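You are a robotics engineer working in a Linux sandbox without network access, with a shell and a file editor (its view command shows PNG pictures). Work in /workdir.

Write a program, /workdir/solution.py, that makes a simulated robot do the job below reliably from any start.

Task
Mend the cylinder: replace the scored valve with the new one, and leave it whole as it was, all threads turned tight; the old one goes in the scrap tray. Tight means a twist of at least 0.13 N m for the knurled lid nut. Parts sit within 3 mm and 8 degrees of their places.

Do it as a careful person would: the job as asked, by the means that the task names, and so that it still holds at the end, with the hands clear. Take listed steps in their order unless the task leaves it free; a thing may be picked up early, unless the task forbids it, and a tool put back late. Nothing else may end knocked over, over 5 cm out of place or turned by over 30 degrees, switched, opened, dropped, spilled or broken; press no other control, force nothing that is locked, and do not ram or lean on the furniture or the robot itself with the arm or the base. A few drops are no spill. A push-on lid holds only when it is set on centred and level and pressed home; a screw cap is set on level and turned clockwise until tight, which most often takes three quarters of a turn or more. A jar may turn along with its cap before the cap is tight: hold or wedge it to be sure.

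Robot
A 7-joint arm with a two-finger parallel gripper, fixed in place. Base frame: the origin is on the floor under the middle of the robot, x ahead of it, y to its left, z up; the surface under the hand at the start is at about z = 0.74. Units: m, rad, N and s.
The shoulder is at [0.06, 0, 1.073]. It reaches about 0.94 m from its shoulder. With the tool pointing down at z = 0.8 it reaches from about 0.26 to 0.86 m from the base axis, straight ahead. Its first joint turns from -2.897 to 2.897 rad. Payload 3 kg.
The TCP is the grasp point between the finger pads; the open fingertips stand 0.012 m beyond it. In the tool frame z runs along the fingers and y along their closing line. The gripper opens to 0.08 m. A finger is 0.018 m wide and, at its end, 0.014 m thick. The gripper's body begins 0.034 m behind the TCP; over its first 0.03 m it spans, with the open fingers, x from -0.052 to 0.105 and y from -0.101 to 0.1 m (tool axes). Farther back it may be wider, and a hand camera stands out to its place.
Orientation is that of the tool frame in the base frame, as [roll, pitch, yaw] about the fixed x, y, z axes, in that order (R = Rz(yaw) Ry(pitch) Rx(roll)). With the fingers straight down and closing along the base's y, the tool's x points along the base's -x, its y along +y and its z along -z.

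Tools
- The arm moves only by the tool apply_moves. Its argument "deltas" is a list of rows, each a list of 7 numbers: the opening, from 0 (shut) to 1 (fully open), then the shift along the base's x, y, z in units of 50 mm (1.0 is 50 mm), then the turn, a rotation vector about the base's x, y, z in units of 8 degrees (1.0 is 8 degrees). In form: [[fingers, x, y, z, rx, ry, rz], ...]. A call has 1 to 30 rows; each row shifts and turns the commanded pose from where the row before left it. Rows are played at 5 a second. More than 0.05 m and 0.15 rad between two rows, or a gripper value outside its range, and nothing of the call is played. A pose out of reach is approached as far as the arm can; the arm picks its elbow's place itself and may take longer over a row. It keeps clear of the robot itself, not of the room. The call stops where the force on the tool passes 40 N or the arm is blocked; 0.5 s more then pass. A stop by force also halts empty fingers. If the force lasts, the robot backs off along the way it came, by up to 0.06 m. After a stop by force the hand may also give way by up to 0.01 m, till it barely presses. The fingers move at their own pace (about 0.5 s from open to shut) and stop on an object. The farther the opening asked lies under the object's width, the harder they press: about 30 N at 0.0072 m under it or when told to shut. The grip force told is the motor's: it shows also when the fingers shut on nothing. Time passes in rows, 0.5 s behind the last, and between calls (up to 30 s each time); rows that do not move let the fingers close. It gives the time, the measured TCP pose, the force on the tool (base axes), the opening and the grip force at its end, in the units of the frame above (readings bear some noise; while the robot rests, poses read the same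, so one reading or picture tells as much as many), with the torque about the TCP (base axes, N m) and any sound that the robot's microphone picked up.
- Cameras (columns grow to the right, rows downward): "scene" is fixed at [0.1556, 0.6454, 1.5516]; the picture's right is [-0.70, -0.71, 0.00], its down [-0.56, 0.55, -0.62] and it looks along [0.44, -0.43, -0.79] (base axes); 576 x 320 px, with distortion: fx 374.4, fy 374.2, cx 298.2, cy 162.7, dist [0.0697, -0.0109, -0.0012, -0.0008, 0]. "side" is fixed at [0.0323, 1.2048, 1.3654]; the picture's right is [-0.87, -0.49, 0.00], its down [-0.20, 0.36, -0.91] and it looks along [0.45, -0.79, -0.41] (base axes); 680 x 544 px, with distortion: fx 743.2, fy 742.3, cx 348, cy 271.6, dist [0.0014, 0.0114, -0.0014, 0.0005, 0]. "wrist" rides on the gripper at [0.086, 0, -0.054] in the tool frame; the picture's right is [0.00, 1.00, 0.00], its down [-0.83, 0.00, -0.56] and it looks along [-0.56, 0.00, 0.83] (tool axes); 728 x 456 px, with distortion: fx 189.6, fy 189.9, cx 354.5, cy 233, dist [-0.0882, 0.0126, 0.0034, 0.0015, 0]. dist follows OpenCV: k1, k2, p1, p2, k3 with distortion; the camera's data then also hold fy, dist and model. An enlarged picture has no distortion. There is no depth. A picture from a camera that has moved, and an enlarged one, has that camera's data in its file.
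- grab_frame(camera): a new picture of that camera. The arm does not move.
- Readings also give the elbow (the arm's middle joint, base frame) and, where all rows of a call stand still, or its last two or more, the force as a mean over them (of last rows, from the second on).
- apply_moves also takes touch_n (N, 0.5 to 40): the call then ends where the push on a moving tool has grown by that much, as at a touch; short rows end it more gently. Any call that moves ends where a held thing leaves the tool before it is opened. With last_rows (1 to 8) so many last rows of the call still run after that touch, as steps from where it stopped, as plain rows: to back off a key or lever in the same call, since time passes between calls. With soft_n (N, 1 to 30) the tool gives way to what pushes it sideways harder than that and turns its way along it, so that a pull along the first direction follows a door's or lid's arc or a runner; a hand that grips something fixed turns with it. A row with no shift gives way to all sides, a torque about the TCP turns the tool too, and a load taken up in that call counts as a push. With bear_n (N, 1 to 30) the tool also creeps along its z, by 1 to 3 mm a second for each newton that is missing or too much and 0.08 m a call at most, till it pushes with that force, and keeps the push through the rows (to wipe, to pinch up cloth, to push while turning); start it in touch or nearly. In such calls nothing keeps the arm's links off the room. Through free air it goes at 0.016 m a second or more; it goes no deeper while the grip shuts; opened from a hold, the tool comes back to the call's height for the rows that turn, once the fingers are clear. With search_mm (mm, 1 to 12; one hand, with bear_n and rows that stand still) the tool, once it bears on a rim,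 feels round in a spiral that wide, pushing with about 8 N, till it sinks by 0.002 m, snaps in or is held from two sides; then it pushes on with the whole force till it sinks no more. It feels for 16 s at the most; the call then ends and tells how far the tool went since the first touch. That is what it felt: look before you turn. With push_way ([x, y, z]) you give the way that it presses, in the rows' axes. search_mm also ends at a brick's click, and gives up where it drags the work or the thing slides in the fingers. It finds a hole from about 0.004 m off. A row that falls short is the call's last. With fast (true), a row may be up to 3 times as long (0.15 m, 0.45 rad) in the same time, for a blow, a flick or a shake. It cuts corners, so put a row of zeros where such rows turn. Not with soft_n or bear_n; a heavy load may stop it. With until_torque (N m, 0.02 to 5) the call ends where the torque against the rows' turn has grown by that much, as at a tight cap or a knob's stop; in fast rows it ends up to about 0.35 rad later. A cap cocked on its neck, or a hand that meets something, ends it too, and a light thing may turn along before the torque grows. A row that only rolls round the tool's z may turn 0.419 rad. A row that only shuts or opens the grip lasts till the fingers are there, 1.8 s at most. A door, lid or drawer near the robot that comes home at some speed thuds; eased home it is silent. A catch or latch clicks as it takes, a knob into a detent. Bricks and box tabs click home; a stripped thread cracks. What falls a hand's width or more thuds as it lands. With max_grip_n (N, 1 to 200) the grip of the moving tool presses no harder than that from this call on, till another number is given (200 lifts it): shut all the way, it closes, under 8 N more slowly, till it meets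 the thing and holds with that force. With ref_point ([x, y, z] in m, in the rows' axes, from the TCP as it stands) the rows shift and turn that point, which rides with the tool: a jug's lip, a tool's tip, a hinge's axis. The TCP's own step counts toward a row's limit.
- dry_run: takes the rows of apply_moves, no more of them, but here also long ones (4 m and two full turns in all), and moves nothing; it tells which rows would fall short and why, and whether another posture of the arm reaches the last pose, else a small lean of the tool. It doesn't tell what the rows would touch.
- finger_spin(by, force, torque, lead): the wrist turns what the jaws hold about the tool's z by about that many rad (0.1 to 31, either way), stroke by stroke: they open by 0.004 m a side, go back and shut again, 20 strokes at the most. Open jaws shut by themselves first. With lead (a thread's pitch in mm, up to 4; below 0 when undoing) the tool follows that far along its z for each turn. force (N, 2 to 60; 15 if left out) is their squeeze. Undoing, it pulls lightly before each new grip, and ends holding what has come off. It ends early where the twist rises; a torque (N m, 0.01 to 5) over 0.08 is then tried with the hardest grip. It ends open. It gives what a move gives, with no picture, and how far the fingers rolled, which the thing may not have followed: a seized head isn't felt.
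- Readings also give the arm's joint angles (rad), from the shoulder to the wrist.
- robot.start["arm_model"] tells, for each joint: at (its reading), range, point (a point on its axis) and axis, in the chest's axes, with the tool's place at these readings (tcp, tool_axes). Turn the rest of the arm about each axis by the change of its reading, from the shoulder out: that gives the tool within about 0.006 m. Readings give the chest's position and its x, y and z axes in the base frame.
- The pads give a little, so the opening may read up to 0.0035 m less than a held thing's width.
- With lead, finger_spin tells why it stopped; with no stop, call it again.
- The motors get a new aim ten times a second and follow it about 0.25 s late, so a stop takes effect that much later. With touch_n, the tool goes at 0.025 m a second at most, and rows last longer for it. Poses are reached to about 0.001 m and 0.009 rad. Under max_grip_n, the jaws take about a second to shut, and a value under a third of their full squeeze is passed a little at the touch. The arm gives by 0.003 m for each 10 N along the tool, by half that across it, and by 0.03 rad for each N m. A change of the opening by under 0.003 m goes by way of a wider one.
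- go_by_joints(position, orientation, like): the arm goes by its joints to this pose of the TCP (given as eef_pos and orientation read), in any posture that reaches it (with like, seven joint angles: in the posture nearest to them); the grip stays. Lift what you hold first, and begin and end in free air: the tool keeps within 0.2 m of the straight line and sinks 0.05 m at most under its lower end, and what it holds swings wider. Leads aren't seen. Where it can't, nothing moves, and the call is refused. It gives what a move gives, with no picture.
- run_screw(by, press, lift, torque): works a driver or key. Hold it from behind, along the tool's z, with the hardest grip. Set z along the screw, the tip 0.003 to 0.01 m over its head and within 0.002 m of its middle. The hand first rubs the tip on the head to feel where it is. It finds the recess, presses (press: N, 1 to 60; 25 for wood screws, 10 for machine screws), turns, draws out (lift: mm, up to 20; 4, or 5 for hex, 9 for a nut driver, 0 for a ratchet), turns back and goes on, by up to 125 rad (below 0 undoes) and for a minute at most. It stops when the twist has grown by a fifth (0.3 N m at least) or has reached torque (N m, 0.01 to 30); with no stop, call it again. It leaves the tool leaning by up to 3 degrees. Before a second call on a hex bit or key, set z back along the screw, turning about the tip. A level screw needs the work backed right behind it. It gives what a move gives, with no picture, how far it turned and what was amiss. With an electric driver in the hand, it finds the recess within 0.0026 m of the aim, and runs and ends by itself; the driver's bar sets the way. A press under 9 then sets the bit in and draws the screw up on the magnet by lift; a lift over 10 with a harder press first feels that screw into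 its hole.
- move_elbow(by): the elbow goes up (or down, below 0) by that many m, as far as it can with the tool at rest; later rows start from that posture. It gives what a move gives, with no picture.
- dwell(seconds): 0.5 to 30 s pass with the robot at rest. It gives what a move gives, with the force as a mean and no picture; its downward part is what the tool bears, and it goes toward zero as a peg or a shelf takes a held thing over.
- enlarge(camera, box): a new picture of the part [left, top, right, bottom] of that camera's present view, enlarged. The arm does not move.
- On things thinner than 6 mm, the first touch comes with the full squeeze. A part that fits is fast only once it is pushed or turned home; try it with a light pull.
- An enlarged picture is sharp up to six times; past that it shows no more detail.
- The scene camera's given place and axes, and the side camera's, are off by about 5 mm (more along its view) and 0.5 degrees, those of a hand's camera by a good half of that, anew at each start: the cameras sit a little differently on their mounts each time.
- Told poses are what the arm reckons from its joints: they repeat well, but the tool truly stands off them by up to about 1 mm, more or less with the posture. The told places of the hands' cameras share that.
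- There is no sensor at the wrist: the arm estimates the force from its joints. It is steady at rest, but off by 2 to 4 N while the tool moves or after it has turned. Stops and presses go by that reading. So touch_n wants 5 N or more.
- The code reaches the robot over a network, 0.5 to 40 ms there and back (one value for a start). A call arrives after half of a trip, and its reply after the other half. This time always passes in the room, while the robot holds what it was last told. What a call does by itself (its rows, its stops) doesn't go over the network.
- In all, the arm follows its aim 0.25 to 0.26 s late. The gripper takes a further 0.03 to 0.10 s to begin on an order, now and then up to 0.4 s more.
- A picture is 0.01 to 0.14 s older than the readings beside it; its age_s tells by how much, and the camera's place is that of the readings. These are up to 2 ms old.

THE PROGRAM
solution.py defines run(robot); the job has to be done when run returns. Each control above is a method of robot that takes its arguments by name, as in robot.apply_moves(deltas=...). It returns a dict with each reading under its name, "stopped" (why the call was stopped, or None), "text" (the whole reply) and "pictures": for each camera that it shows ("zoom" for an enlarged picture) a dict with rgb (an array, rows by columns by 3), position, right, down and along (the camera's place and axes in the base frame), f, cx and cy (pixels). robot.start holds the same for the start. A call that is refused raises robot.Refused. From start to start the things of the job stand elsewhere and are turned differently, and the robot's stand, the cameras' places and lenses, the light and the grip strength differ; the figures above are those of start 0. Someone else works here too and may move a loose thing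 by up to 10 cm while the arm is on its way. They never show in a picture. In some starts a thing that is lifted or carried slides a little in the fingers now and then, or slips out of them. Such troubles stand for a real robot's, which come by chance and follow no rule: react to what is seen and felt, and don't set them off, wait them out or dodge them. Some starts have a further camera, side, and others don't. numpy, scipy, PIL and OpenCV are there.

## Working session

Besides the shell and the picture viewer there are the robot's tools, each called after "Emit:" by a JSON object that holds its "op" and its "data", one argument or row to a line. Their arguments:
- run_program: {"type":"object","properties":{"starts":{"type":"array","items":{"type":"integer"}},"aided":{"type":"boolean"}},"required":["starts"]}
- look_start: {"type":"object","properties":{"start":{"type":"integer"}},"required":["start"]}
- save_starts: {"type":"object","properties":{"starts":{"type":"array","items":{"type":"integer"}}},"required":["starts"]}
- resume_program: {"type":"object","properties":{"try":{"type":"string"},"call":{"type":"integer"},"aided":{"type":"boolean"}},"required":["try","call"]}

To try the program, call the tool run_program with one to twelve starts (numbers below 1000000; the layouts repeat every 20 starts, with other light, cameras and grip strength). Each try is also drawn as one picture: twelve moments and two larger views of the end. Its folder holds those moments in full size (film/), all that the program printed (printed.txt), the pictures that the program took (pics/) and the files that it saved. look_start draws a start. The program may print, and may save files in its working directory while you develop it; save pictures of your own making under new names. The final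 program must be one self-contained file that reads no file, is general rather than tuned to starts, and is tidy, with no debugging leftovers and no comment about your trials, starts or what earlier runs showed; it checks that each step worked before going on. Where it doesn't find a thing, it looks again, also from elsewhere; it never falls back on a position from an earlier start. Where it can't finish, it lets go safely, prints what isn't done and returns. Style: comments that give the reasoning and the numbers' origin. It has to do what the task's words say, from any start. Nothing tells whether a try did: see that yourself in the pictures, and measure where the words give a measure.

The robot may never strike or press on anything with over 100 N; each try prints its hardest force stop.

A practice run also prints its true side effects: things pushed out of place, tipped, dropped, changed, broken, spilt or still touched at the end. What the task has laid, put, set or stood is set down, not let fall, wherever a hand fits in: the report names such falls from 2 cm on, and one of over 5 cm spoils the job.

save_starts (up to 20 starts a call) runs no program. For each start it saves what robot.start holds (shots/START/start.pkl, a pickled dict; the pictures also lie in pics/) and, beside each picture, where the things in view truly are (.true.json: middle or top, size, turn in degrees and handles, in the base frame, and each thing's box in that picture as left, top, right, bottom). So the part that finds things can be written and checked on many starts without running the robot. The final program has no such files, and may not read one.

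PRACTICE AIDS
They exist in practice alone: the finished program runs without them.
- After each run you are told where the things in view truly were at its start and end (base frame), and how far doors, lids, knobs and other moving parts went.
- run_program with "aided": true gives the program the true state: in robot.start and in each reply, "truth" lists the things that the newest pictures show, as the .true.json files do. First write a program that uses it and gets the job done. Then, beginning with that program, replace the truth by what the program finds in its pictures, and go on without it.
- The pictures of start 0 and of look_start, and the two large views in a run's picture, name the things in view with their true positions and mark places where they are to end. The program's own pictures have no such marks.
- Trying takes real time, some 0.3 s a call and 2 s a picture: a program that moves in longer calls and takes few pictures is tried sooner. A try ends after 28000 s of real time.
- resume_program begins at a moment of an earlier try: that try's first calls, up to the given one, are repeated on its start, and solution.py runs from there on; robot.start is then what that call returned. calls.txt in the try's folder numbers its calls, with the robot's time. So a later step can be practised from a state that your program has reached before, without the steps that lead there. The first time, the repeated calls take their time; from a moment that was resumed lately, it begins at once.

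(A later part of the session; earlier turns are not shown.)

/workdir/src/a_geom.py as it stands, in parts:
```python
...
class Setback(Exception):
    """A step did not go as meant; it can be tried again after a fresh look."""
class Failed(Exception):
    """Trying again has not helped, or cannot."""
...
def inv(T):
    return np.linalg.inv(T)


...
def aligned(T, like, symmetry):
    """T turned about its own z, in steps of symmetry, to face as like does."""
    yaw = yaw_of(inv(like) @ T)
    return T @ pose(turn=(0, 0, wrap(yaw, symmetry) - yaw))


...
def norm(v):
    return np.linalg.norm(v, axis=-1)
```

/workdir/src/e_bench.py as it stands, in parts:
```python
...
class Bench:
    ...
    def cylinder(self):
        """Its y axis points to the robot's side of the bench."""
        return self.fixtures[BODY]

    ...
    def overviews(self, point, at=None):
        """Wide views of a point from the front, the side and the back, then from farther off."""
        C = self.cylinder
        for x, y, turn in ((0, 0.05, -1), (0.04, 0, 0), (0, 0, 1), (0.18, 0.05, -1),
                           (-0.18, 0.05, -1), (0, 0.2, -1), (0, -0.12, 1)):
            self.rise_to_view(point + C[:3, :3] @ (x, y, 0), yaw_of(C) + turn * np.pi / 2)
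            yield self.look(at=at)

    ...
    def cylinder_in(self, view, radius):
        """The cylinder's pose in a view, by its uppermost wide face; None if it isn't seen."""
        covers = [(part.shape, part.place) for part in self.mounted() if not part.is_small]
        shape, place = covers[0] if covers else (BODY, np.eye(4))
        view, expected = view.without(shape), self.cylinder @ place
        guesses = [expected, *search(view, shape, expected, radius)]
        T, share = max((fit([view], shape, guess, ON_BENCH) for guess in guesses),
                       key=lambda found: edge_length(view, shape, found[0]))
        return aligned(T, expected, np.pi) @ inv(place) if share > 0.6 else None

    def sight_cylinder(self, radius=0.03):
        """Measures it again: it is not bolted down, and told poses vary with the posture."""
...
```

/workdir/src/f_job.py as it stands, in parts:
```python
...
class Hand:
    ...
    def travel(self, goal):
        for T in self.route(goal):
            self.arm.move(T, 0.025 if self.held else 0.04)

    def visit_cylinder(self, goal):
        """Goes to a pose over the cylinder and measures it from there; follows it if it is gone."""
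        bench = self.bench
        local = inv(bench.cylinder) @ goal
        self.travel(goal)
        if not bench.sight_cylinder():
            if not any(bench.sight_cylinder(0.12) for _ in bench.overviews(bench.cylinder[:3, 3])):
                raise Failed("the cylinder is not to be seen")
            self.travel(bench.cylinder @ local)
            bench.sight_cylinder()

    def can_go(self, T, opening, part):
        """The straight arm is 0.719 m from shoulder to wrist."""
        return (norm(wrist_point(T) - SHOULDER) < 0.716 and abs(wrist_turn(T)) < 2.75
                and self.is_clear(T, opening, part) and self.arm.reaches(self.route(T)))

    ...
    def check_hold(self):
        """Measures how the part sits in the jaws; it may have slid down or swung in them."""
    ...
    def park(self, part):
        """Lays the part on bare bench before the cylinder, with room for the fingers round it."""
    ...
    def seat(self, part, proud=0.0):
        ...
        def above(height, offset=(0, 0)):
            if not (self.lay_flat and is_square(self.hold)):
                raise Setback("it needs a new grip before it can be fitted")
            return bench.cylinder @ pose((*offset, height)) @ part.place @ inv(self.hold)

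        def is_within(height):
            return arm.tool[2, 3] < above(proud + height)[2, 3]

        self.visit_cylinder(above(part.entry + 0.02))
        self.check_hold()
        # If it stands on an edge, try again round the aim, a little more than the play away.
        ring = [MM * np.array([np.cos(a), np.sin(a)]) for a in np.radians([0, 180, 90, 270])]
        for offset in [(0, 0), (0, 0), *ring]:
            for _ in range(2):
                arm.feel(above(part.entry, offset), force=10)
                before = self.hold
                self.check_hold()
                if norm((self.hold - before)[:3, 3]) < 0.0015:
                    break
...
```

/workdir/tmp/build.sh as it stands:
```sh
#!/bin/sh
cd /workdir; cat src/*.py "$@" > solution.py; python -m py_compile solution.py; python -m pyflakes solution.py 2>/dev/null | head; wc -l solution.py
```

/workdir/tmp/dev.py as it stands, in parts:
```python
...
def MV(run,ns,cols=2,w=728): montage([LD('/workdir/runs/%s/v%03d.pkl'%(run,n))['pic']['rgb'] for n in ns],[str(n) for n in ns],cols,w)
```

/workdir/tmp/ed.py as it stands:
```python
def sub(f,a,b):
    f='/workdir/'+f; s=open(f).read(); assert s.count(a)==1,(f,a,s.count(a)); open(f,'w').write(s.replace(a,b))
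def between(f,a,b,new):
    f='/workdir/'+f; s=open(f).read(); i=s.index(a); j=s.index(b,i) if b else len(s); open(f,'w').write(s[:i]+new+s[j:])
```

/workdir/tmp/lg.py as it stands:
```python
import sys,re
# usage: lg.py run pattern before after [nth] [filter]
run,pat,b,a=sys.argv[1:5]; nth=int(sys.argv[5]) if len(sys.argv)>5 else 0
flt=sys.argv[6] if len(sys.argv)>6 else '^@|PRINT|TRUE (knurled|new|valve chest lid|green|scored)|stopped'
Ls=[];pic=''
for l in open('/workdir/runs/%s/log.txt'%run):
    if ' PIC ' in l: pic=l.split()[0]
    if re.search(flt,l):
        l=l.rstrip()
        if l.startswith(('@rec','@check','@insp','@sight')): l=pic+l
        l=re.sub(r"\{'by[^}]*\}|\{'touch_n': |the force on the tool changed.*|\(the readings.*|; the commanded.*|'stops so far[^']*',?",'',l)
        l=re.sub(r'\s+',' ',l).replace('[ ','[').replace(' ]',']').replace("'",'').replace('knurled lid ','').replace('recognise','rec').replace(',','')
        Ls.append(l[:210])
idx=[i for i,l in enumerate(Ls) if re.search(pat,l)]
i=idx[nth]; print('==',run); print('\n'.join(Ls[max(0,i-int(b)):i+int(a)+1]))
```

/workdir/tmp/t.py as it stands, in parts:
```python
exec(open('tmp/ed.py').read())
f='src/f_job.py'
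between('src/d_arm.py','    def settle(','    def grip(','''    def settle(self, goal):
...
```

```bash
cd /workdir && grep -h "left the tool" runs/0*/log.txt | sed -E "s/\(the readings.*//" | awk '{print $2}' | sed 's/_run>//' | sort | uniq -c | sort -rn; for f in runs/01[0-6]*/log.txt; do n=$(grep -c "left the tool" $f); [ $n -gt 0 ] && echo $f $n; done
```

```text
      4 park>set_down>travel>move
      2 fit_on>seat>travel>move
      1 put>move
      1 park>set_down>feel
      1 fit_on>seat>visit_cylinder>travel>move
      1 fit_on>seat>visit_cylinder>overviews>rise_to_view>move
runs/011_start0/log.txt 1
runs/013_start0/log.txt 1
runs/013_start3/log.txt 1
runs/013_start6/log.txt 1
runs/016_start14/log.txt 1
runs/016_start19/log.txt 1
runs/016_start6/log.txt 3
```

```bash
cd /workdir && for s in 5 6 7 8 9 11 12 14 15 16 17 19; do echo "== $s: $(grep -c 'visit_cylinder>overviews' runs/016_start$s/log.txt) $(grep '^@cylinder_in' runs/016_start$s/log.txt | awk '{print $NF}' | tr '\n' ' ')"; done; cat tmp/seats.py
```

```text
== 5: 16 0.99 0.92 0.76 0.88 0.85 0.49 0.75 0.59 0.46 0.81 0.43 0.42 0.82 0.41 0.43 0.8 0.44 0.84 0.95 0.94 0.94 0.96 0.98 
== 6: 6 0.97 0.89 0.68 0.79 0.86 0.46 0.75 0.49 0.43 
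== 7: 16 0.98 0.91 0.74 0.86 0.88 0.49 0.83 0.51 0.48 0.64 0.51 0.49 0.68 0.5 0.44 0.84 0.4 0.82 0.95 0.97 0.91 0.96 0.96 
== 8: 8 0.98 0.92 0.73 0.9 0.88 0.54 0.73 0.47 0.42 0.77 0.43 0.83 0.93 0.95 0.93 0.96 0.97 
== 9: 8 0.98 0.95 0.69 0.85 0.82 0.47 0.82 0.47 0.43 0.83 0.46 0.84 0.95 0.96 0.94 0.94 0.97 
== 11: 8 0.98 0.95 0.69 0.93 0.86 0.57 0.75 0.55 0.49 0.75 0.43 0.86 0.95 0.94 0.95 0.96 0.94 
== 12: 8 0.97 0.9 0.7 0.82 0.83 0.47 0.78 0.57 0.42 0.76 0.44 0.82 0.94 0.92 0.91 0.96 0.93 
== 14: 8 0.97 0.9 0.72 0.85 0.88 0.57 0.79 0.56 0.43 0.76 0.4 0.83 0.94 0.96 0.92 0.94 0.96 
== 15: 8 0.97 0.94 0.73 0.84 0.8 0.5 0.65 0.51 0.53 0.78 0.41 0.84 0.92 0.92 0.94 0.93 0.95 
== 16: 8 0.98 0.93 0.77 0.91 0.9 0.48 0.7 0.49 0.49 0.86 0.47 0.83 0.96 0.96 0.94 0.94 0.97 
== 17: 8 0.98 0.89 0.77 0.89 0.92 0.48 0.7 0.49 0.47 0.8 0.49 0.81 0.95 0.95 0.92 0.93 0.96 
== 19: 16 0.97 0.9 0.77 0.81 0.83 0.44 0.66 0.46 0.46 0.72 0.48 0.48 0.66 0.47 0.49 0.74 0.49 0.8 0.95 0.91 0.9 0.92 0.94 
import re,glob,sys
for f in sorted(glob.glob('/workdir/runs/%s/log.txt'%sys.argv[1])):
    n=0; sc=None; holds=[]; zs=[]
    for l in open(f):
        if l.startswith('@choose_grasp'): holds=[]; zs=[]
        if l.startswith('@sight_cyl'): sc=l.split()[-1]
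        if l.startswith('@check_hold'): holds.append(re.sub(r'\s+',' ',l[re.search(r'\d',l).start():]).strip())
        if re.search(r"seat>feel \{'touch_n': 6",l): zs.append(re.findall(r'\[(.*?)\]',l)[0].split()[-1])
        if l.startswith('@seat '+sys.argv[2]):
            print(f.split('/')[-2],sc,re.sub(r'\s+',' ',l[len(sys.argv[2])+6:]),zs)
            if len(sys.argv)>3: print('      ',holds[0],'|',holds[-1])
        if l.startswith('@inspect '+sys.argv[2]): print('           insp',l[len(sys.argv[2])+9:].strip())
```

```bash
cd /workdir && cat tmp/dev.py | head -70; grep -n "sight_cylinder" -A14 src_v2/e_bench.py | head -40; grep -n "sight_cylinder" -B4 -A2 src_v2/f_job.py; grep -n "PIC.*visit_cylinder" runs/016_start8/log.txt
```

```text
import glob,pickle,sys,time,json
sys.path.insert(0,'/workdir/tmp')
from pm import montage
for f in sorted(glob.glob('/workdir/src/[a-c]*.py')): exec(compile(open(f).read(),f,'exec'))
np.set_printoptions(precision=2,suppress=True,linewidth=200)
L=lambda f: pickle.load(open(f,'rb'))
def tr(d,name): return [t for t in d['truth'] if t['name']==name and 'centre' in t]
def TT(t): return level(t['centre'],np.radians(t['yaw']))
def draw(view,shape,T,im=None,col=(255,0,255)):
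    im=view.rgb.copy() if im is None else im
    p,_=shape.outline(apply(inv(T),view.camera[:3,3])); p=apply(T,p)
    for u,v in view.project(p[view.sees(p)]): cv2.circle(im,(int(round(u*16)),int(round(v*16))),14,col,-1,cv2.LINE_AA,4)
    return im
def PV(f):
    j=json.load(open(f+'.json')); j['rgb']=cv2.imread(f+'.png')[:,:,::-1].copy(); return View(j)
exec(compile(open('/workdir/src/d_arm.py').read(),'d_arm','exec'))
def LD(f):
    d=L(f)
    if 'png' in d['pic']: d['pic']['rgb']=cv2.imdecode(d['pic']['png'],1)
    r=d['read']; d['tool']=pose(r['eef_pos'],Rotation.from_euler('xyz',r['orientation']).as_rotvec())
    if norm(np.array(d['pic']['position'])-d['tool'][:3,3])<.12 and int(f.split('runs/')[1][:3])<14: d['pic']['position']=apply(d['tool'],(.0862,0,-.0541))
    return d
def VW(d): return View(d['pic'],d.get('E',np.eye(4)),[(hand_shape(d['read']['grip_width']),d['tool'])])
def P6(T): return '%s %s'%(np.round(T[:3,3]*1e3,1),np.round(Rotation.from_matrix(T[:3,:3]).as_euler('xyz',degrees=True),1))
def MV(run,ns,cols=2,w=728): montage([LD('/workdir/runs/%s/v%03d.pkl'%(run,n))['pic']['rgb'] for n in ns],[str(n) for n in ns],cols,w)
137:    def sight_cylinder(self):
138-        """Measures it again: it is not bolted down, and told poses vary with the posture."""
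139-        view = self.look(apply(self.cylinder, UP * 0.015), 0.05)
140-        T, share = fit([view], BODY, self.cylinder, ON_BENCH)
141-        if share < 0.55:
142-            fits = [fit([view], BODY, guess, ON_BENCH)
143-                    for guess in search(view, BODY, self.cylinder, 0.03)]
144-            T, share = max(fits, key=by_support, default=(T, 0))
145-        if share >= 0.55:
146-            self.fixtures[BODY] = aligned(T, self.cylinder, np.pi)
147-
148-    def survey(self):
149-        """Notes what the hand must keep clear of, and where parts can be laid down."""
150-        ground = self.fixtures[BENCH]
151-        self.rise_to_view(apply(ground, (0, 0.08, 0)), yaw_of(ground) - np.pi / 2)
292-            return bench.cylinder @ pose((*offset, height)) @ part.place @ inv(self.hold)
293-
294-        self.travel(above(part.entry + 0.02))
295-        self.check_hold()
296:        bench.sight_cylinder()
297-        # If it stands on an edge, try again round the aim, a little more than the play away.
298-        ring = [0.7 * MM * np.array([np.cos(a), np.sin(a)]) for a in np.arange(6) * np.pi / 3]
64:#47 PIC take>straddle>visit_cylinder>sight_cylinder>look>look
104:#74 PIC take>straddle>visit_cylinder>sight_cylinder>look>look
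287:#193 PIC fit_on>seat>visit_cylinder>sight_cylinder>look>look
346:#232 PIC fit_on>seat>visit_cylinder>sight_cylinder>look>look
354:#236 PIC fit_on>seat>visit_cylinder>overviews>look>look
356:#238 PIC fit_on>seat>visit_cylinder>sight_cylinder>look>look
364:#243 PIC fit_on>seat>visit_cylinder>sight_cylinder>look>look
447:#297 PIC fit_on>seat>visit_cylinder>sight_cylinder>look>look
454:#301 PIC fit_on>seat>visit_cylinder>overviews>look>look
457:#303 PIC fit_on>seat>visit_cylinder>sight_cylinder>look>look
464:#308 PIC fit_on>seat>visit_cylinder>sight_cylinder>look>look
524:#348 PIC screw_on>seat>visit_cylinder>sight_cylinder>look>look
626:#412 PIC screw_on>seat>visit_cylinder>sight_cylinder>look>look
```

```bash
cd /workdir && cat tmp/t8.py; cat tmp/bench.py | head -50; python - <<'E'
exec(open('tmp/dev.py').read())
MV('016_start8',[232,243,297,308])
E
```

```text
exec(open('tmp/bench.py').read().split("if __name__")[0])
def state(job,d,C0,c0,mem):
    for t in d['truth']:
        if 'centre' in t and 'yaw' in t and t['name']!=TN['nut']: mem[t['name']]=t
    C=job.bench.cylinder
    for p in (job.lid,job.chest,job.old,job.new):
        t=mem.get(TN[p.name])
        if t is None: continue
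        T=shifted(TT(t),UP*(C[2,3]-.802)); p.pose=C@p.place if norm((T-C@p.place)[:3,3])<.009 else T
    ts=tr(d,TN['nut'])
    for p in job.nuts:
        t=min(ts,key=lambda t:norm((TT(t)-C@p.place)[:2,3]),default=None)
        p.pose=None if t is None or norm((TT(t)-C@p.place)[:2,3])>.012 else TT(t)
def one(run):
    job,txt=setup(run); b=job.bench; C0=b.cylinder; mem={}; c0=None; out=[]; k=0
    for m in re.finditer(r'#(\d+) PIC (\S*)\n(?:.*TRUE.*\n)*(@\w+ [a-z ]*)?',txt):
        d=L('runs/%s/v%03d.pkl'%(run,int(m[1]))); state(job,d,C0,c0,mem)
        c=mem.get('lagged steam cylinder')
        if c is None: continue
        c0=c0 or c
        if not re.search('sight_cyl|inspect|straddle',m[2]) or norm(np.array(d['read']['eef_pos'][:2])-C0[:2,3])>.05: continue
        k+=1
        if k>34: break
        d=LD('runs/%s/v%03d.pkl'%(run,int(m[1]))); job.arm.use(d); cover=b.cover(); t0=time.time()
        ok=b.sight_cylinder()
        err=(b.cylinder-C0)[:2,3]-(np.array(c['centre'])-c0['centre'])[:2]
        out.append((re.search('sight_cyl|inspect|straddle',m[2])[0],cover and cover.name,ok,norm(err)*1e3,abs(np.degrees(yaw_of(b.cylinder)-yaw_of(C0))-(c['yaw']-c0['yaw'])),time.time()-t0,run,m[1]))
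    return out
if __name__=='__main__':
    from multiprocessing import Pool
    cv2.setNumThreads(1)
    R=sum(Pool(2).map(one,[f.split('/')[-1] for f in sorted(glob.glob('runs/'+sys.argv[1]))]),[])
    for key in sorted({r[:2] for r in R},key=str):
        v=np.array([r[2:6] for r in R if r[:2]==key],float); print(key,len(v),'ok',int(v[:,0].sum()),'err',np.percentile(v[:,1],[50,90,100]),'yaw',v[:,2].max().round(1),'t',v[:,3].max().round(1),[(r[6][9:],r[7]) for r in R if r[:2]==key and (not r[2] or r[3]>2)][:6])
exec(open('/workdir/tmp/dev.py').read())
for f in ('e_bench','f_job'): exec(compile(open('/workdir/src/%s.py'%f).read(),f,'exec'))
import re,warnings; warnings.filterwarnings('ignore')
NUM=r'-?\d+\.?\d*(?:e-?\d+)?'
def PP(v): return pose(np.array(v[:3])*MM,Rotation.from_euler('xyz',v[3:6],degrees=True).as_rotvec())
def nums(l): return [float(x) for x in re.findall(NUM,l)]
class FakeArm(Arm):
    def __init__(s,r): s.mount=pose((0.086,0,-0.054))
    def look(s,*a,**k): return VW(s.d)
    def reaches(s,stops): return True
    def use(s,d): s.d=d; s.reading=d['read']; s.aim=s.tool
Arm=FakeArm
def setup(run):
    job=Job(None); b=job.bench; txt=open('/workdir/runs/%s/log.txt'%run).read()
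    C=PP(nums(re.search('@measure_cylinder.*',txt)[0])); b.fixtures={BODY:C,BENCH:shifted(C,-UP*PORT_FACE)}
    for sh,k in ((PARTS_TRAY,'0.24'),(SCRAP_TRAY,'0.13')): b.fixtures[sh]=PP(nums(re.search('@spot_tray %s(.*)'%k,txt)[1]))
    v=nums(re.search('@survey(.*)',txt)[1])
    if len(v)>3: b.fixtures[CARD]=PP(v)@pose(turn=(CARD_LEAN,0,0))
    for p in (*job.nuts,job.lid,job.chest,job.old): p.pose=C@p.place
    return job,txt
TN={'nut':'knurled lid nut','new valve':'new valve','lid':'valve chest lid','chest':'green valve chest','scored valve':'scored valve'}
def bench_run(run):
    job,txt=setup(run); out=[]; seen=set()
    for m in re.finditer(r'#(\d+) PIC (\S*)\n(?:.*TRUE.*\n)*@recognise ([a-z ]+) (\[.*?\])',txt):
        n,name,pt=int(m[1]),m[3],np.array(nums(m[4]))*MM; far='find' in m[2]
        key=(name,far,*np.round(pt/0.004)); 
        if key in seen: continue
        seen.add(key)
        d=LD('/workdir/runs/%s/v%03d.pkl'%(run,n)); job.arm.use(d); v=VW(d); part=job.nuts[0] if name=='nut' else job.new
        nuts=tr(d,TN['nut']); on=[t for t in nuts if norm(TT(t)[:3,3]-(job.bench.cylinder@job.nuts[1].place)[:3,3])<.006]
        job.nuts[1].pose=job.bench.cylinder@job.nuts[1].place if on or len(nuts)<2 else None
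        job.new.pose=job.nuts[0].pose=None
        o=tr(d,'new valve') if name=='nut' else [t for t in nuts if t not in on]
        if o: (job.new if name=='nut' else job.nuts[0]).pose=TT(o[0])
        ts=[t for t in tr(d,TN[name]) if t not in on]; r=0.02 if far else 0.012
        dist=lambda t: abs(v.on_plane(v.project(pt),t['centre'][2])-t['centre']).max()
        t=min(ts,key=dist,default=None); exp=t is not None and dist(t)<r and abs(t['centre'][2]-pt[2])<0.03
        t0=time.time(); share,T=job.bench.recognise(part,pose(pt),r); dt=time.time()-t0
        if T is None: res='MISS' if exp else 'none'
        elif t is None or norm(T[:3,3]-t['centre'])>0.015: res='FALSE'
        elif abs(np.degrees(lean_of(T))-t['tilt'])>8 or norm(T[:3,3]-t['centre'])>0.005 or (t['tilt']==90 and name!='nut' and abs(t['centre'][2]-.7515)<.001 and (abs(T[2,0])>.7)!=(t['centre'][2]>.7515)): res='WRONG'
        else: res='ok'
        out.append((res,run,n,name,far,round(float(share),2),T is not None and P6(T),t and (t['centre'],t['yaw'],t['tilt']),T is not None and round(float(edge_length(job.bench.look(at=part),part.shape,T))),round(dt,1)))
    return out
if __name__=='__main__' and len(sys.argv)>1:
    from multiprocessing import Pool; from collections import Counter
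    cv2.setNumThreads(1)
    R=sum(Pool(2).map(bench_run,[f.split('/')[-1] for f in sorted(glob.glob('/workdir/runs/'+sys.argv[1]))]),[])
    print(Counter((r[0],r[3],r[4]) for r in R)); print('time',np.percentile([r[-1] for r in R],[50,90,100]))
    for far in (0,1):
```

View /workdir/tmp/m.png

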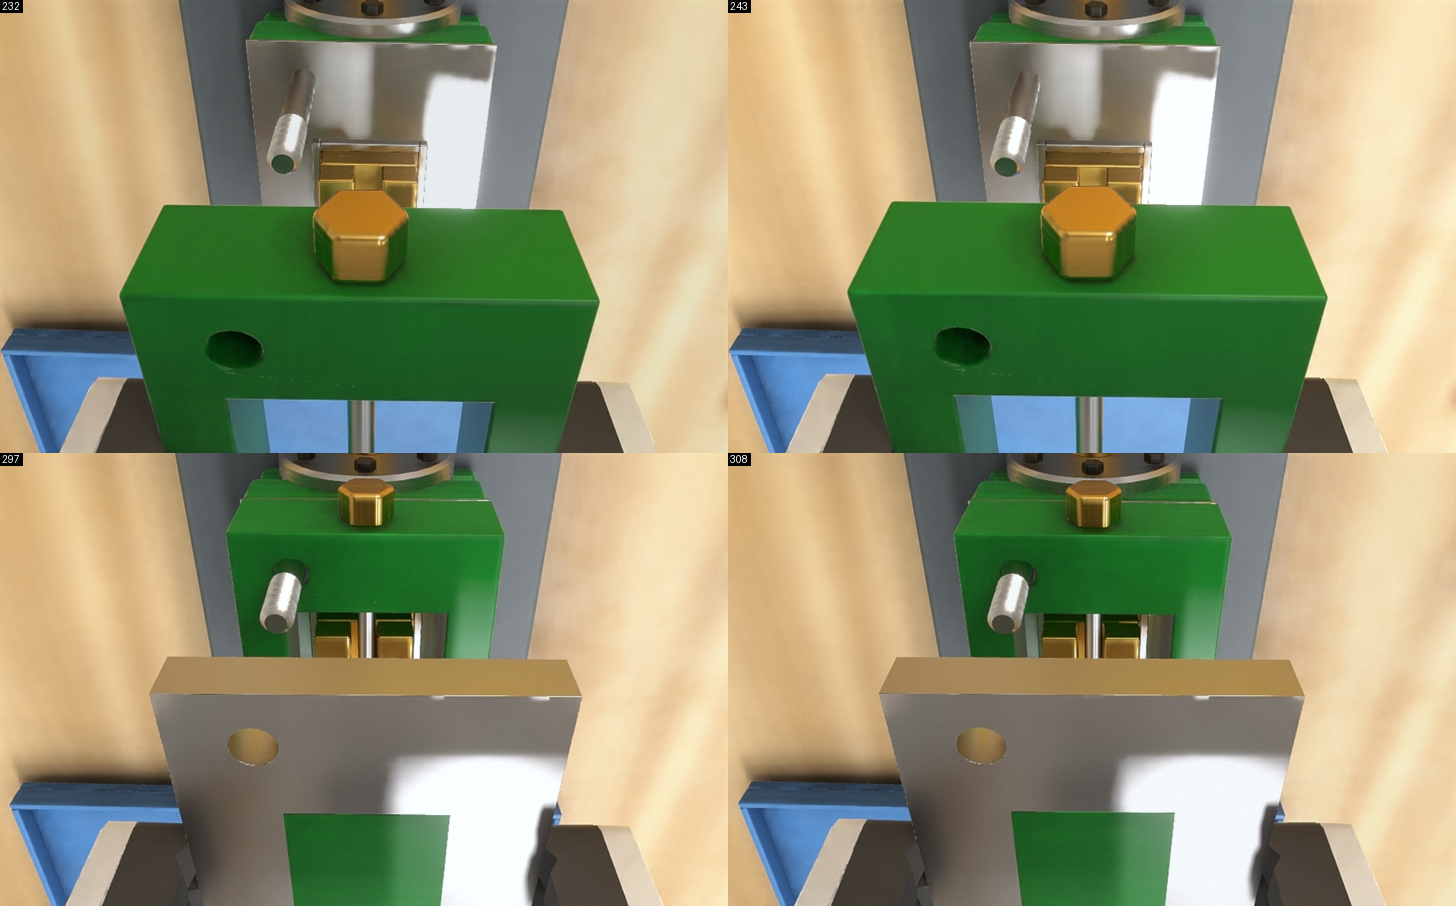

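```bash
cd /workdir && grep -oh "heard: [a-z ,]*" runs/0*/log.txt | sort | uniq -c; python tmp/lg.py 016_start12 'tighten>spin' 3 46 0 'tighten>spin|resists>play|TRUE knurled lid nut 0.6[67]|@resists|@seat' | cut -c1-200 | awk 'NR<40'
```

```text
     54 heard: thud
      1 heard: thud, thud
== 016_start12
 TRUE nut 0.67 0.316 0.843 -86.0 0
 TRUE nut 0.669 0.316 0.838 -85.0 0
@seat nut (0 0) [-1. 0.2 4.4] [0.6 -0.1 -0.3]
#352 screw_on>tighten>spin t 757.8 [669.5 315.2 842.9] [3.14 0.0 1.379] F [0.7 7.3 3.5] Tz -0.3 w 0.0288 0.0 q7 2.073 [fingers rolled: 19.024 strokes: 7]
 TRUE nut 0.669 0.316 0.836 -95.0 0
#353 screw_on>tighten>spin t 803.8 [669.6 314.4 841.5] [3.138 0.002 2.227] F [1.6 6.7 3.0] Tz -0.11 w 0.0286 0.0 q7 1.319 [fingers rolled: 7.959 strokes: 5 stopped: it turns too hard or the strokes sl
 TRUE nut 0.669 0.315 0.834 -174.0 0
 TRUE nut 0.669 0.315 0.834 -171.0 0
 TRUE nut 0.669 0.315 0.834 -170.0 0
 TRUE nut 0.669 0.315 0.834 -168.0 0
 TRUE nut 0.669 0.315 0.834 -167.0 0
 TRUE nut 0.669 0.315 0.834 -166.0 0
@resists 4
#376 screw_on>tighten>spin t 847.3 [669.4 314.9 843.1] [-3.14 -0.002 1.58] F [1.6 8.7 4.0] Tz -0.34 w 0.0286 0.0 q7 1.906 [fingers rolled: 6.283 strokes: 3]
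 TRUE nut 0.669 0.315 0.834 -177.0 0
@seat nut (0 0) [0.1 0.2 4.] [0.1 0. -0.2]
#425 screw_on>tighten>spin t 967.2 [639.4 373.5 842.3] [-3.137 -0.002 1.545] F [1.6 6.5 3.8] Tz -0.09 w 0.0286 0.1 q7 2.037 [fingers rolled: 18.85 strokes: 7]
#426 screw_on>tighten>spin t 1011.4 [639.2 373.6 841.] [3.14 -0.002 -2.805] F [1.1 3.0 1.2] Tz 0.01 w 0.0286 0.0 q7 0.298 [fingers rolled: 7.243 strokes: 5 stopped: it turns too hard or the strokes sl
 TRUE nut 0.669 0.316 0.834 -177.0 0
@resists 4
#449 screw_on>tighten>spin t 1053.2 [637.5 375.5 842.7] [-3.138 -0.002 1.571] F [2.1 8.5 4.4] Tz -0.35 w 0.0286 0.0 q7 2.021 [fingers rolled: 6.283 strokes: 3]
```

```bash
cd /workdir && python - <<'E'
exec(open('tmp/ed.py').read())
between('src/f_job.py','    def visit_cylinder(self, goal):','    def can_go(','''    def visit_cylinder(self, goal):
        """Goes to a pose over the cylinder and measures it from there."""
        bench = self.bench
        self.travel(goal)
        if self.held:
            self.check_hold()           # this also tells how much of the cylinder it hides
        if bench.sight_cylinder():
            return
        if self.held:
            self.park(self.held)
        if any(bench.sight_cylinder(0.12) for _ in bench.overviews(bench.cylinder[:3, 3])):
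            raise Setback("the cylinder had to be found again")
        raise Failed("the cylinder is not to be seen")

''')
sub('src/f_job.py','''        self.visit_cylinder(above(part.entry + 0.02))
        self.check_hold()
''','''        self.visit_cylinder(above(part.entry + 0.02))
''')
sub('src/e_bench.py','''        return aligned(T, expected, np.pi) @ inv(place) if share > 0.6 else None
''','''        # That it still stands within 3 mm of where it stood takes less proof than a new place.
        needed = 0.45 if norm((T - expected)[:3, 3]) < 0.003 else 0.6
        return aligned(T, expected, np.pi) @ inv(place) if share > needed else None
''')
E
python tmp/lg.py 016_start7 'PRINT The new valve: it needs' 12 3; python tmp/lg.py 016_start19 'PRINT The chest: it slipped' 30 22; python tmp/lg.py 016_start14 'PRINT The lid: it slipped' 6 8
```

```text
== 016_start7
 TRUE scored valve 0.621 0.042 0.865 -90.0 0
 TRUE scored valve 0.629 0.034 0.865 -90.0 0
 TRUE scored valve 0.63 0.034 0.777 -90.0 0
#160 scrap>set_down>feel 6} t 447.0 [629.3 33.3 759.3] [3.141 0.002 -1.574] F [-0.1 1.5 -0.2] Tz 0.05 w 0.0216 26.4 q7 -1.26 [stopped in row 16: 
 TRUE scored valve 0.629 0.033 0.751 -90.0 0
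#164@rec scored valve [629. 34. 751.] (0.98 172 [629.2 34. 751.4] [0. 0. 90.])
@spot_tray 0.13 [625.5 36.1 743.9] [0. 0. 124.5] 0.74 [40.08 0.65 0.66]
@choose_grasp new valve 0.77 [660. 559.7 759.5] [0. -15. 94.2] 0.034
#173@rec new valve [660. 560. 751.] (0.97 183 [660.3 559.7 751.4] [0. 0. 94.7])
 TRUE new valve 0.661 0.559 0.771 -86.0 0
#179@check_hold new valve 0.93 [2.3 0.1 8.4] [-0. 14.9 0.2] -0.0
@seat ? NameError("name offset is not defined")
PRINT The new valve: it needs a new grip before it can be fitted.
 TRUE new valve 0.661 0.559 0.863 -86.0 0
 TRUE new valve 0.634 0.169 0.863 -90.0 0
 TRUE new valve 0.635 0.169 0.772 -90.0 0
== 016_start19
 TRUE green valve chest 0.704 -0.15 0.847 -135.0 1
 TRUE green valve chest 0.704 -0.147 0.85 -135.0 1
#293@check_hold chest 0.78 [0. 0. 5.] [0.7 -0. 0.1] -0.0
 TRUE green valve chest 0.704 -0.147 0.851 -135.0 1
 TRUE green valve chest 0.704 -0.148 0.851 -135.0 1
#298 fit_on>seat>feel 6} t 614.3 [706.3 -146.5 851.5] [3.131 -0.002 -2.354] F [1.1 0.2 -0.4] Tz -0.06 w 0.0539 41.7 q7 -0.953 [stopped in row 5: 
 TRUE green valve chest 0.705 -0.148 0.847 -135.0 1
 TRUE green valve chest 0.705 -0.149 0.85 -134.0 1
#301@check_hold chest 0.74 [0. 0.4 4.9] [0.7 -0. -0.] 0.01
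 TRUE green valve chest 0.706 -0.149 0.851 -134.0 1
#304 fit_on>seat>feel 6} t 622.0 [707.9 -147.2 843.6] [3.128 0.005 -2.348] F [1.3 -2.4 -1.5] Tz -0.01 w 0.0539 42.0 q7 -0.967 [stopped in row 8: 
 TRUE green valve chest 0.706 -0.149 0.839 -134.0 1
 TRUE green valve chest 0.705 -0.149 0.86 -135.0 1
@seat chest [-0. -0.] [-0.2 -0.5 38.3] [0.1 -0.3 0.3]
PRINT The chest: it does not go down into its place.
 TRUE green valve chest 0.705 -0.149 0.866 -135.0 1
 TRUE green valve chest 0.673 0.094 0.867 -135.0 0
 TRUE green valve chest 0.674 0.094 0.775 -135.0 0
#310 recover>park>set_down>feel 6} t 634.0 [676. 95.2 753.1] [-3.141 0.005 -2.351] F [-1.1 -1.7 -3.3] Tz -0.03 w 0.0539 41.9 q7 -0.517 [stopped in row 16: 
 TRUE green valve chest 0.675 0.094 0.749 -135.0 0
#314@rec chest [676. 95. 748.] (0.91 208 [675.4 95.2 748.] [0.1 -0. 45.1])
@choose_grasp chest -0.35 [675.4 95.2 753.5] [0.1 -0. 45.1] 0.066
#318@rec chest [675. 95. 748.] (0.89 201 [675.4 95.1 748.] [0.1 -0.1 45.1])
 TRUE green valve chest 0.674 0.094 0.749 -135.0 0
 TRUE green valve chest 0.674 0.094 0.789 -135.0 0
#327@check_hold chest 0.74 [-0.4 0.1 4.8] [1.2 -0.6 -0.3] 0.05
 TRUE green valve chest 0.674 0.094 0.772 -137.0 0
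#329 fit_on>seat>visit_cylinder>travel>move t 658.7 [680.3 53.5 873.8] [3.141 -0.009 -2.363] F [-2.7 0.9 -2.1] Tz 0.01 w 0.0 29.5 q7 -0.607 [stopped in row 3: the held thing left the tool
 TRUE green valve chest 0.674 0.094 0.749 -136.0 0
@seat ? NameError("name offset is not defined")
PRINT The chest: it slipped out of the fingers.
#334@rec chest [680. 54. 869.] 0
#340@rec chest [674. 95. 748.] (0.92 348 [674.1 95. 749.1] [0. 0. 43.1])
@choose_grasp chest -0.36 [674.1 95. 754.6] [0. -0. 43.1] 0.066
#346@rec chest [674. 95. 749.] (0.85 279 [674.2 95.3 749.1] [0. 0. 43.])
 TRUE green valve chest 0.673 0.094 0.749 -137.0 0
 TRUE green valve chest 0.673 0.094 0.788 -137.0 0
 TRUE green valve chest 0.673 0.094 0.789 -137.0 0
#355@check_hold chest 0.77 [-0.2 0.1 6.] [-0. 0.2 0.1] 0.1
 TRUE green valve chest 0.672 0.094 0.868 -137.0 0
 TRUE green valve chest 0.705 -0.146 0.872 -135.0 0
@cylinder_in [707.4 -147.6 802.1] [0. 0. 44.8] 0.46
 TRUE green valve chest 0.704 -0.146 1.036 -135.0 0
 TRUE green valve chest 0.67 -0.109 1.036 136.0 0
 TRUE green valve chest 0.67 -0.108 1.037 135.0 0
 TRUE green valve chest 0.67 -0.109 1.037 135.0 0
@cylinder_in [706.5 -147.3 802.1] [0. 0. 45.1] 0.72
 TRUE green valve chest 0.705 -0.146 0.872 -135.0 1
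 TRUE green valve chest 0.705 -0.146 0.872 -135.0 0
@cylinder_in [707.3 -147.7 802.1] [0. 0. 44.8] 0.48
#373@check_hold chest 0.75 [-0.2 0.1 6.1] [-0. 0.2 0.2] 0.01
 TRUE green valve chest 0.705 -0.146 0.852 -134.0 0
 TRUE green valve chest 0.705 -0.146 0.852 -135.0 0
== 016_start14
 TRUE valve chest lid 0.704 0.294 0.844 -90.0 0
#106@check_hold lid 0.92 [0.7 -0.2 9.8] [-0.2 0.4 -0.2] 0.22
 TRUE valve chest lid 0.704 0.294 0.845 -90.0 0
 TRUE green valve chest 0.705 0.296 0.811 -90.0 0
 TRUE valve chest lid 0.705 0.296 0.824 -90.0 0
#109 park>set_down>travel>move t 366.8 [693.3 301.6 873.8] [-3.136 0.007 -1.574] F [-1.3 3.2 1.9] Tz 0.06 w 0.0 31.9 q7 -0.96 [stopped in row 2: the held thing left the tool
PRINT The lid: it slipped out of the fingers.
#114@rec lid [694. 301. 864.] 0
#120@rec lid [758. 103. 747.] 0
#122@rec lid [710. 288. 823.] (0.88 278 [705.1 295.4 824.5] [0. 0. 90.])
@choose_grasp lid -0.36 [705.1 295.4 833.8] [0. -0. 90.] 0.066
#128@rec lid [705. 295. 824.] (0.93 286 [704.9 295.2 824.5] [0. 0. 90.1])
 TRUE valve chest lid 0.705 0.295 0.844 -90.0 0
#137@check_hold lid 0.89 [0.1 -0.1 9.5] [-0. -0.1 -0.3] 0.01
 TRUE valve chest lid 0.705 0.295 0.862 -90.0 0
```

```bash
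cd /workdir && sed -i "s/@sight_cyl/@cylinder_in/" tmp/seats.py && tmp/build.sh tmp/footer.py && df -h . | tail -1 && du -sh runs
```

```text
1612 solution.py
/dev/vda        252G  5.0G   77G   7% /
3.6G	runs
```

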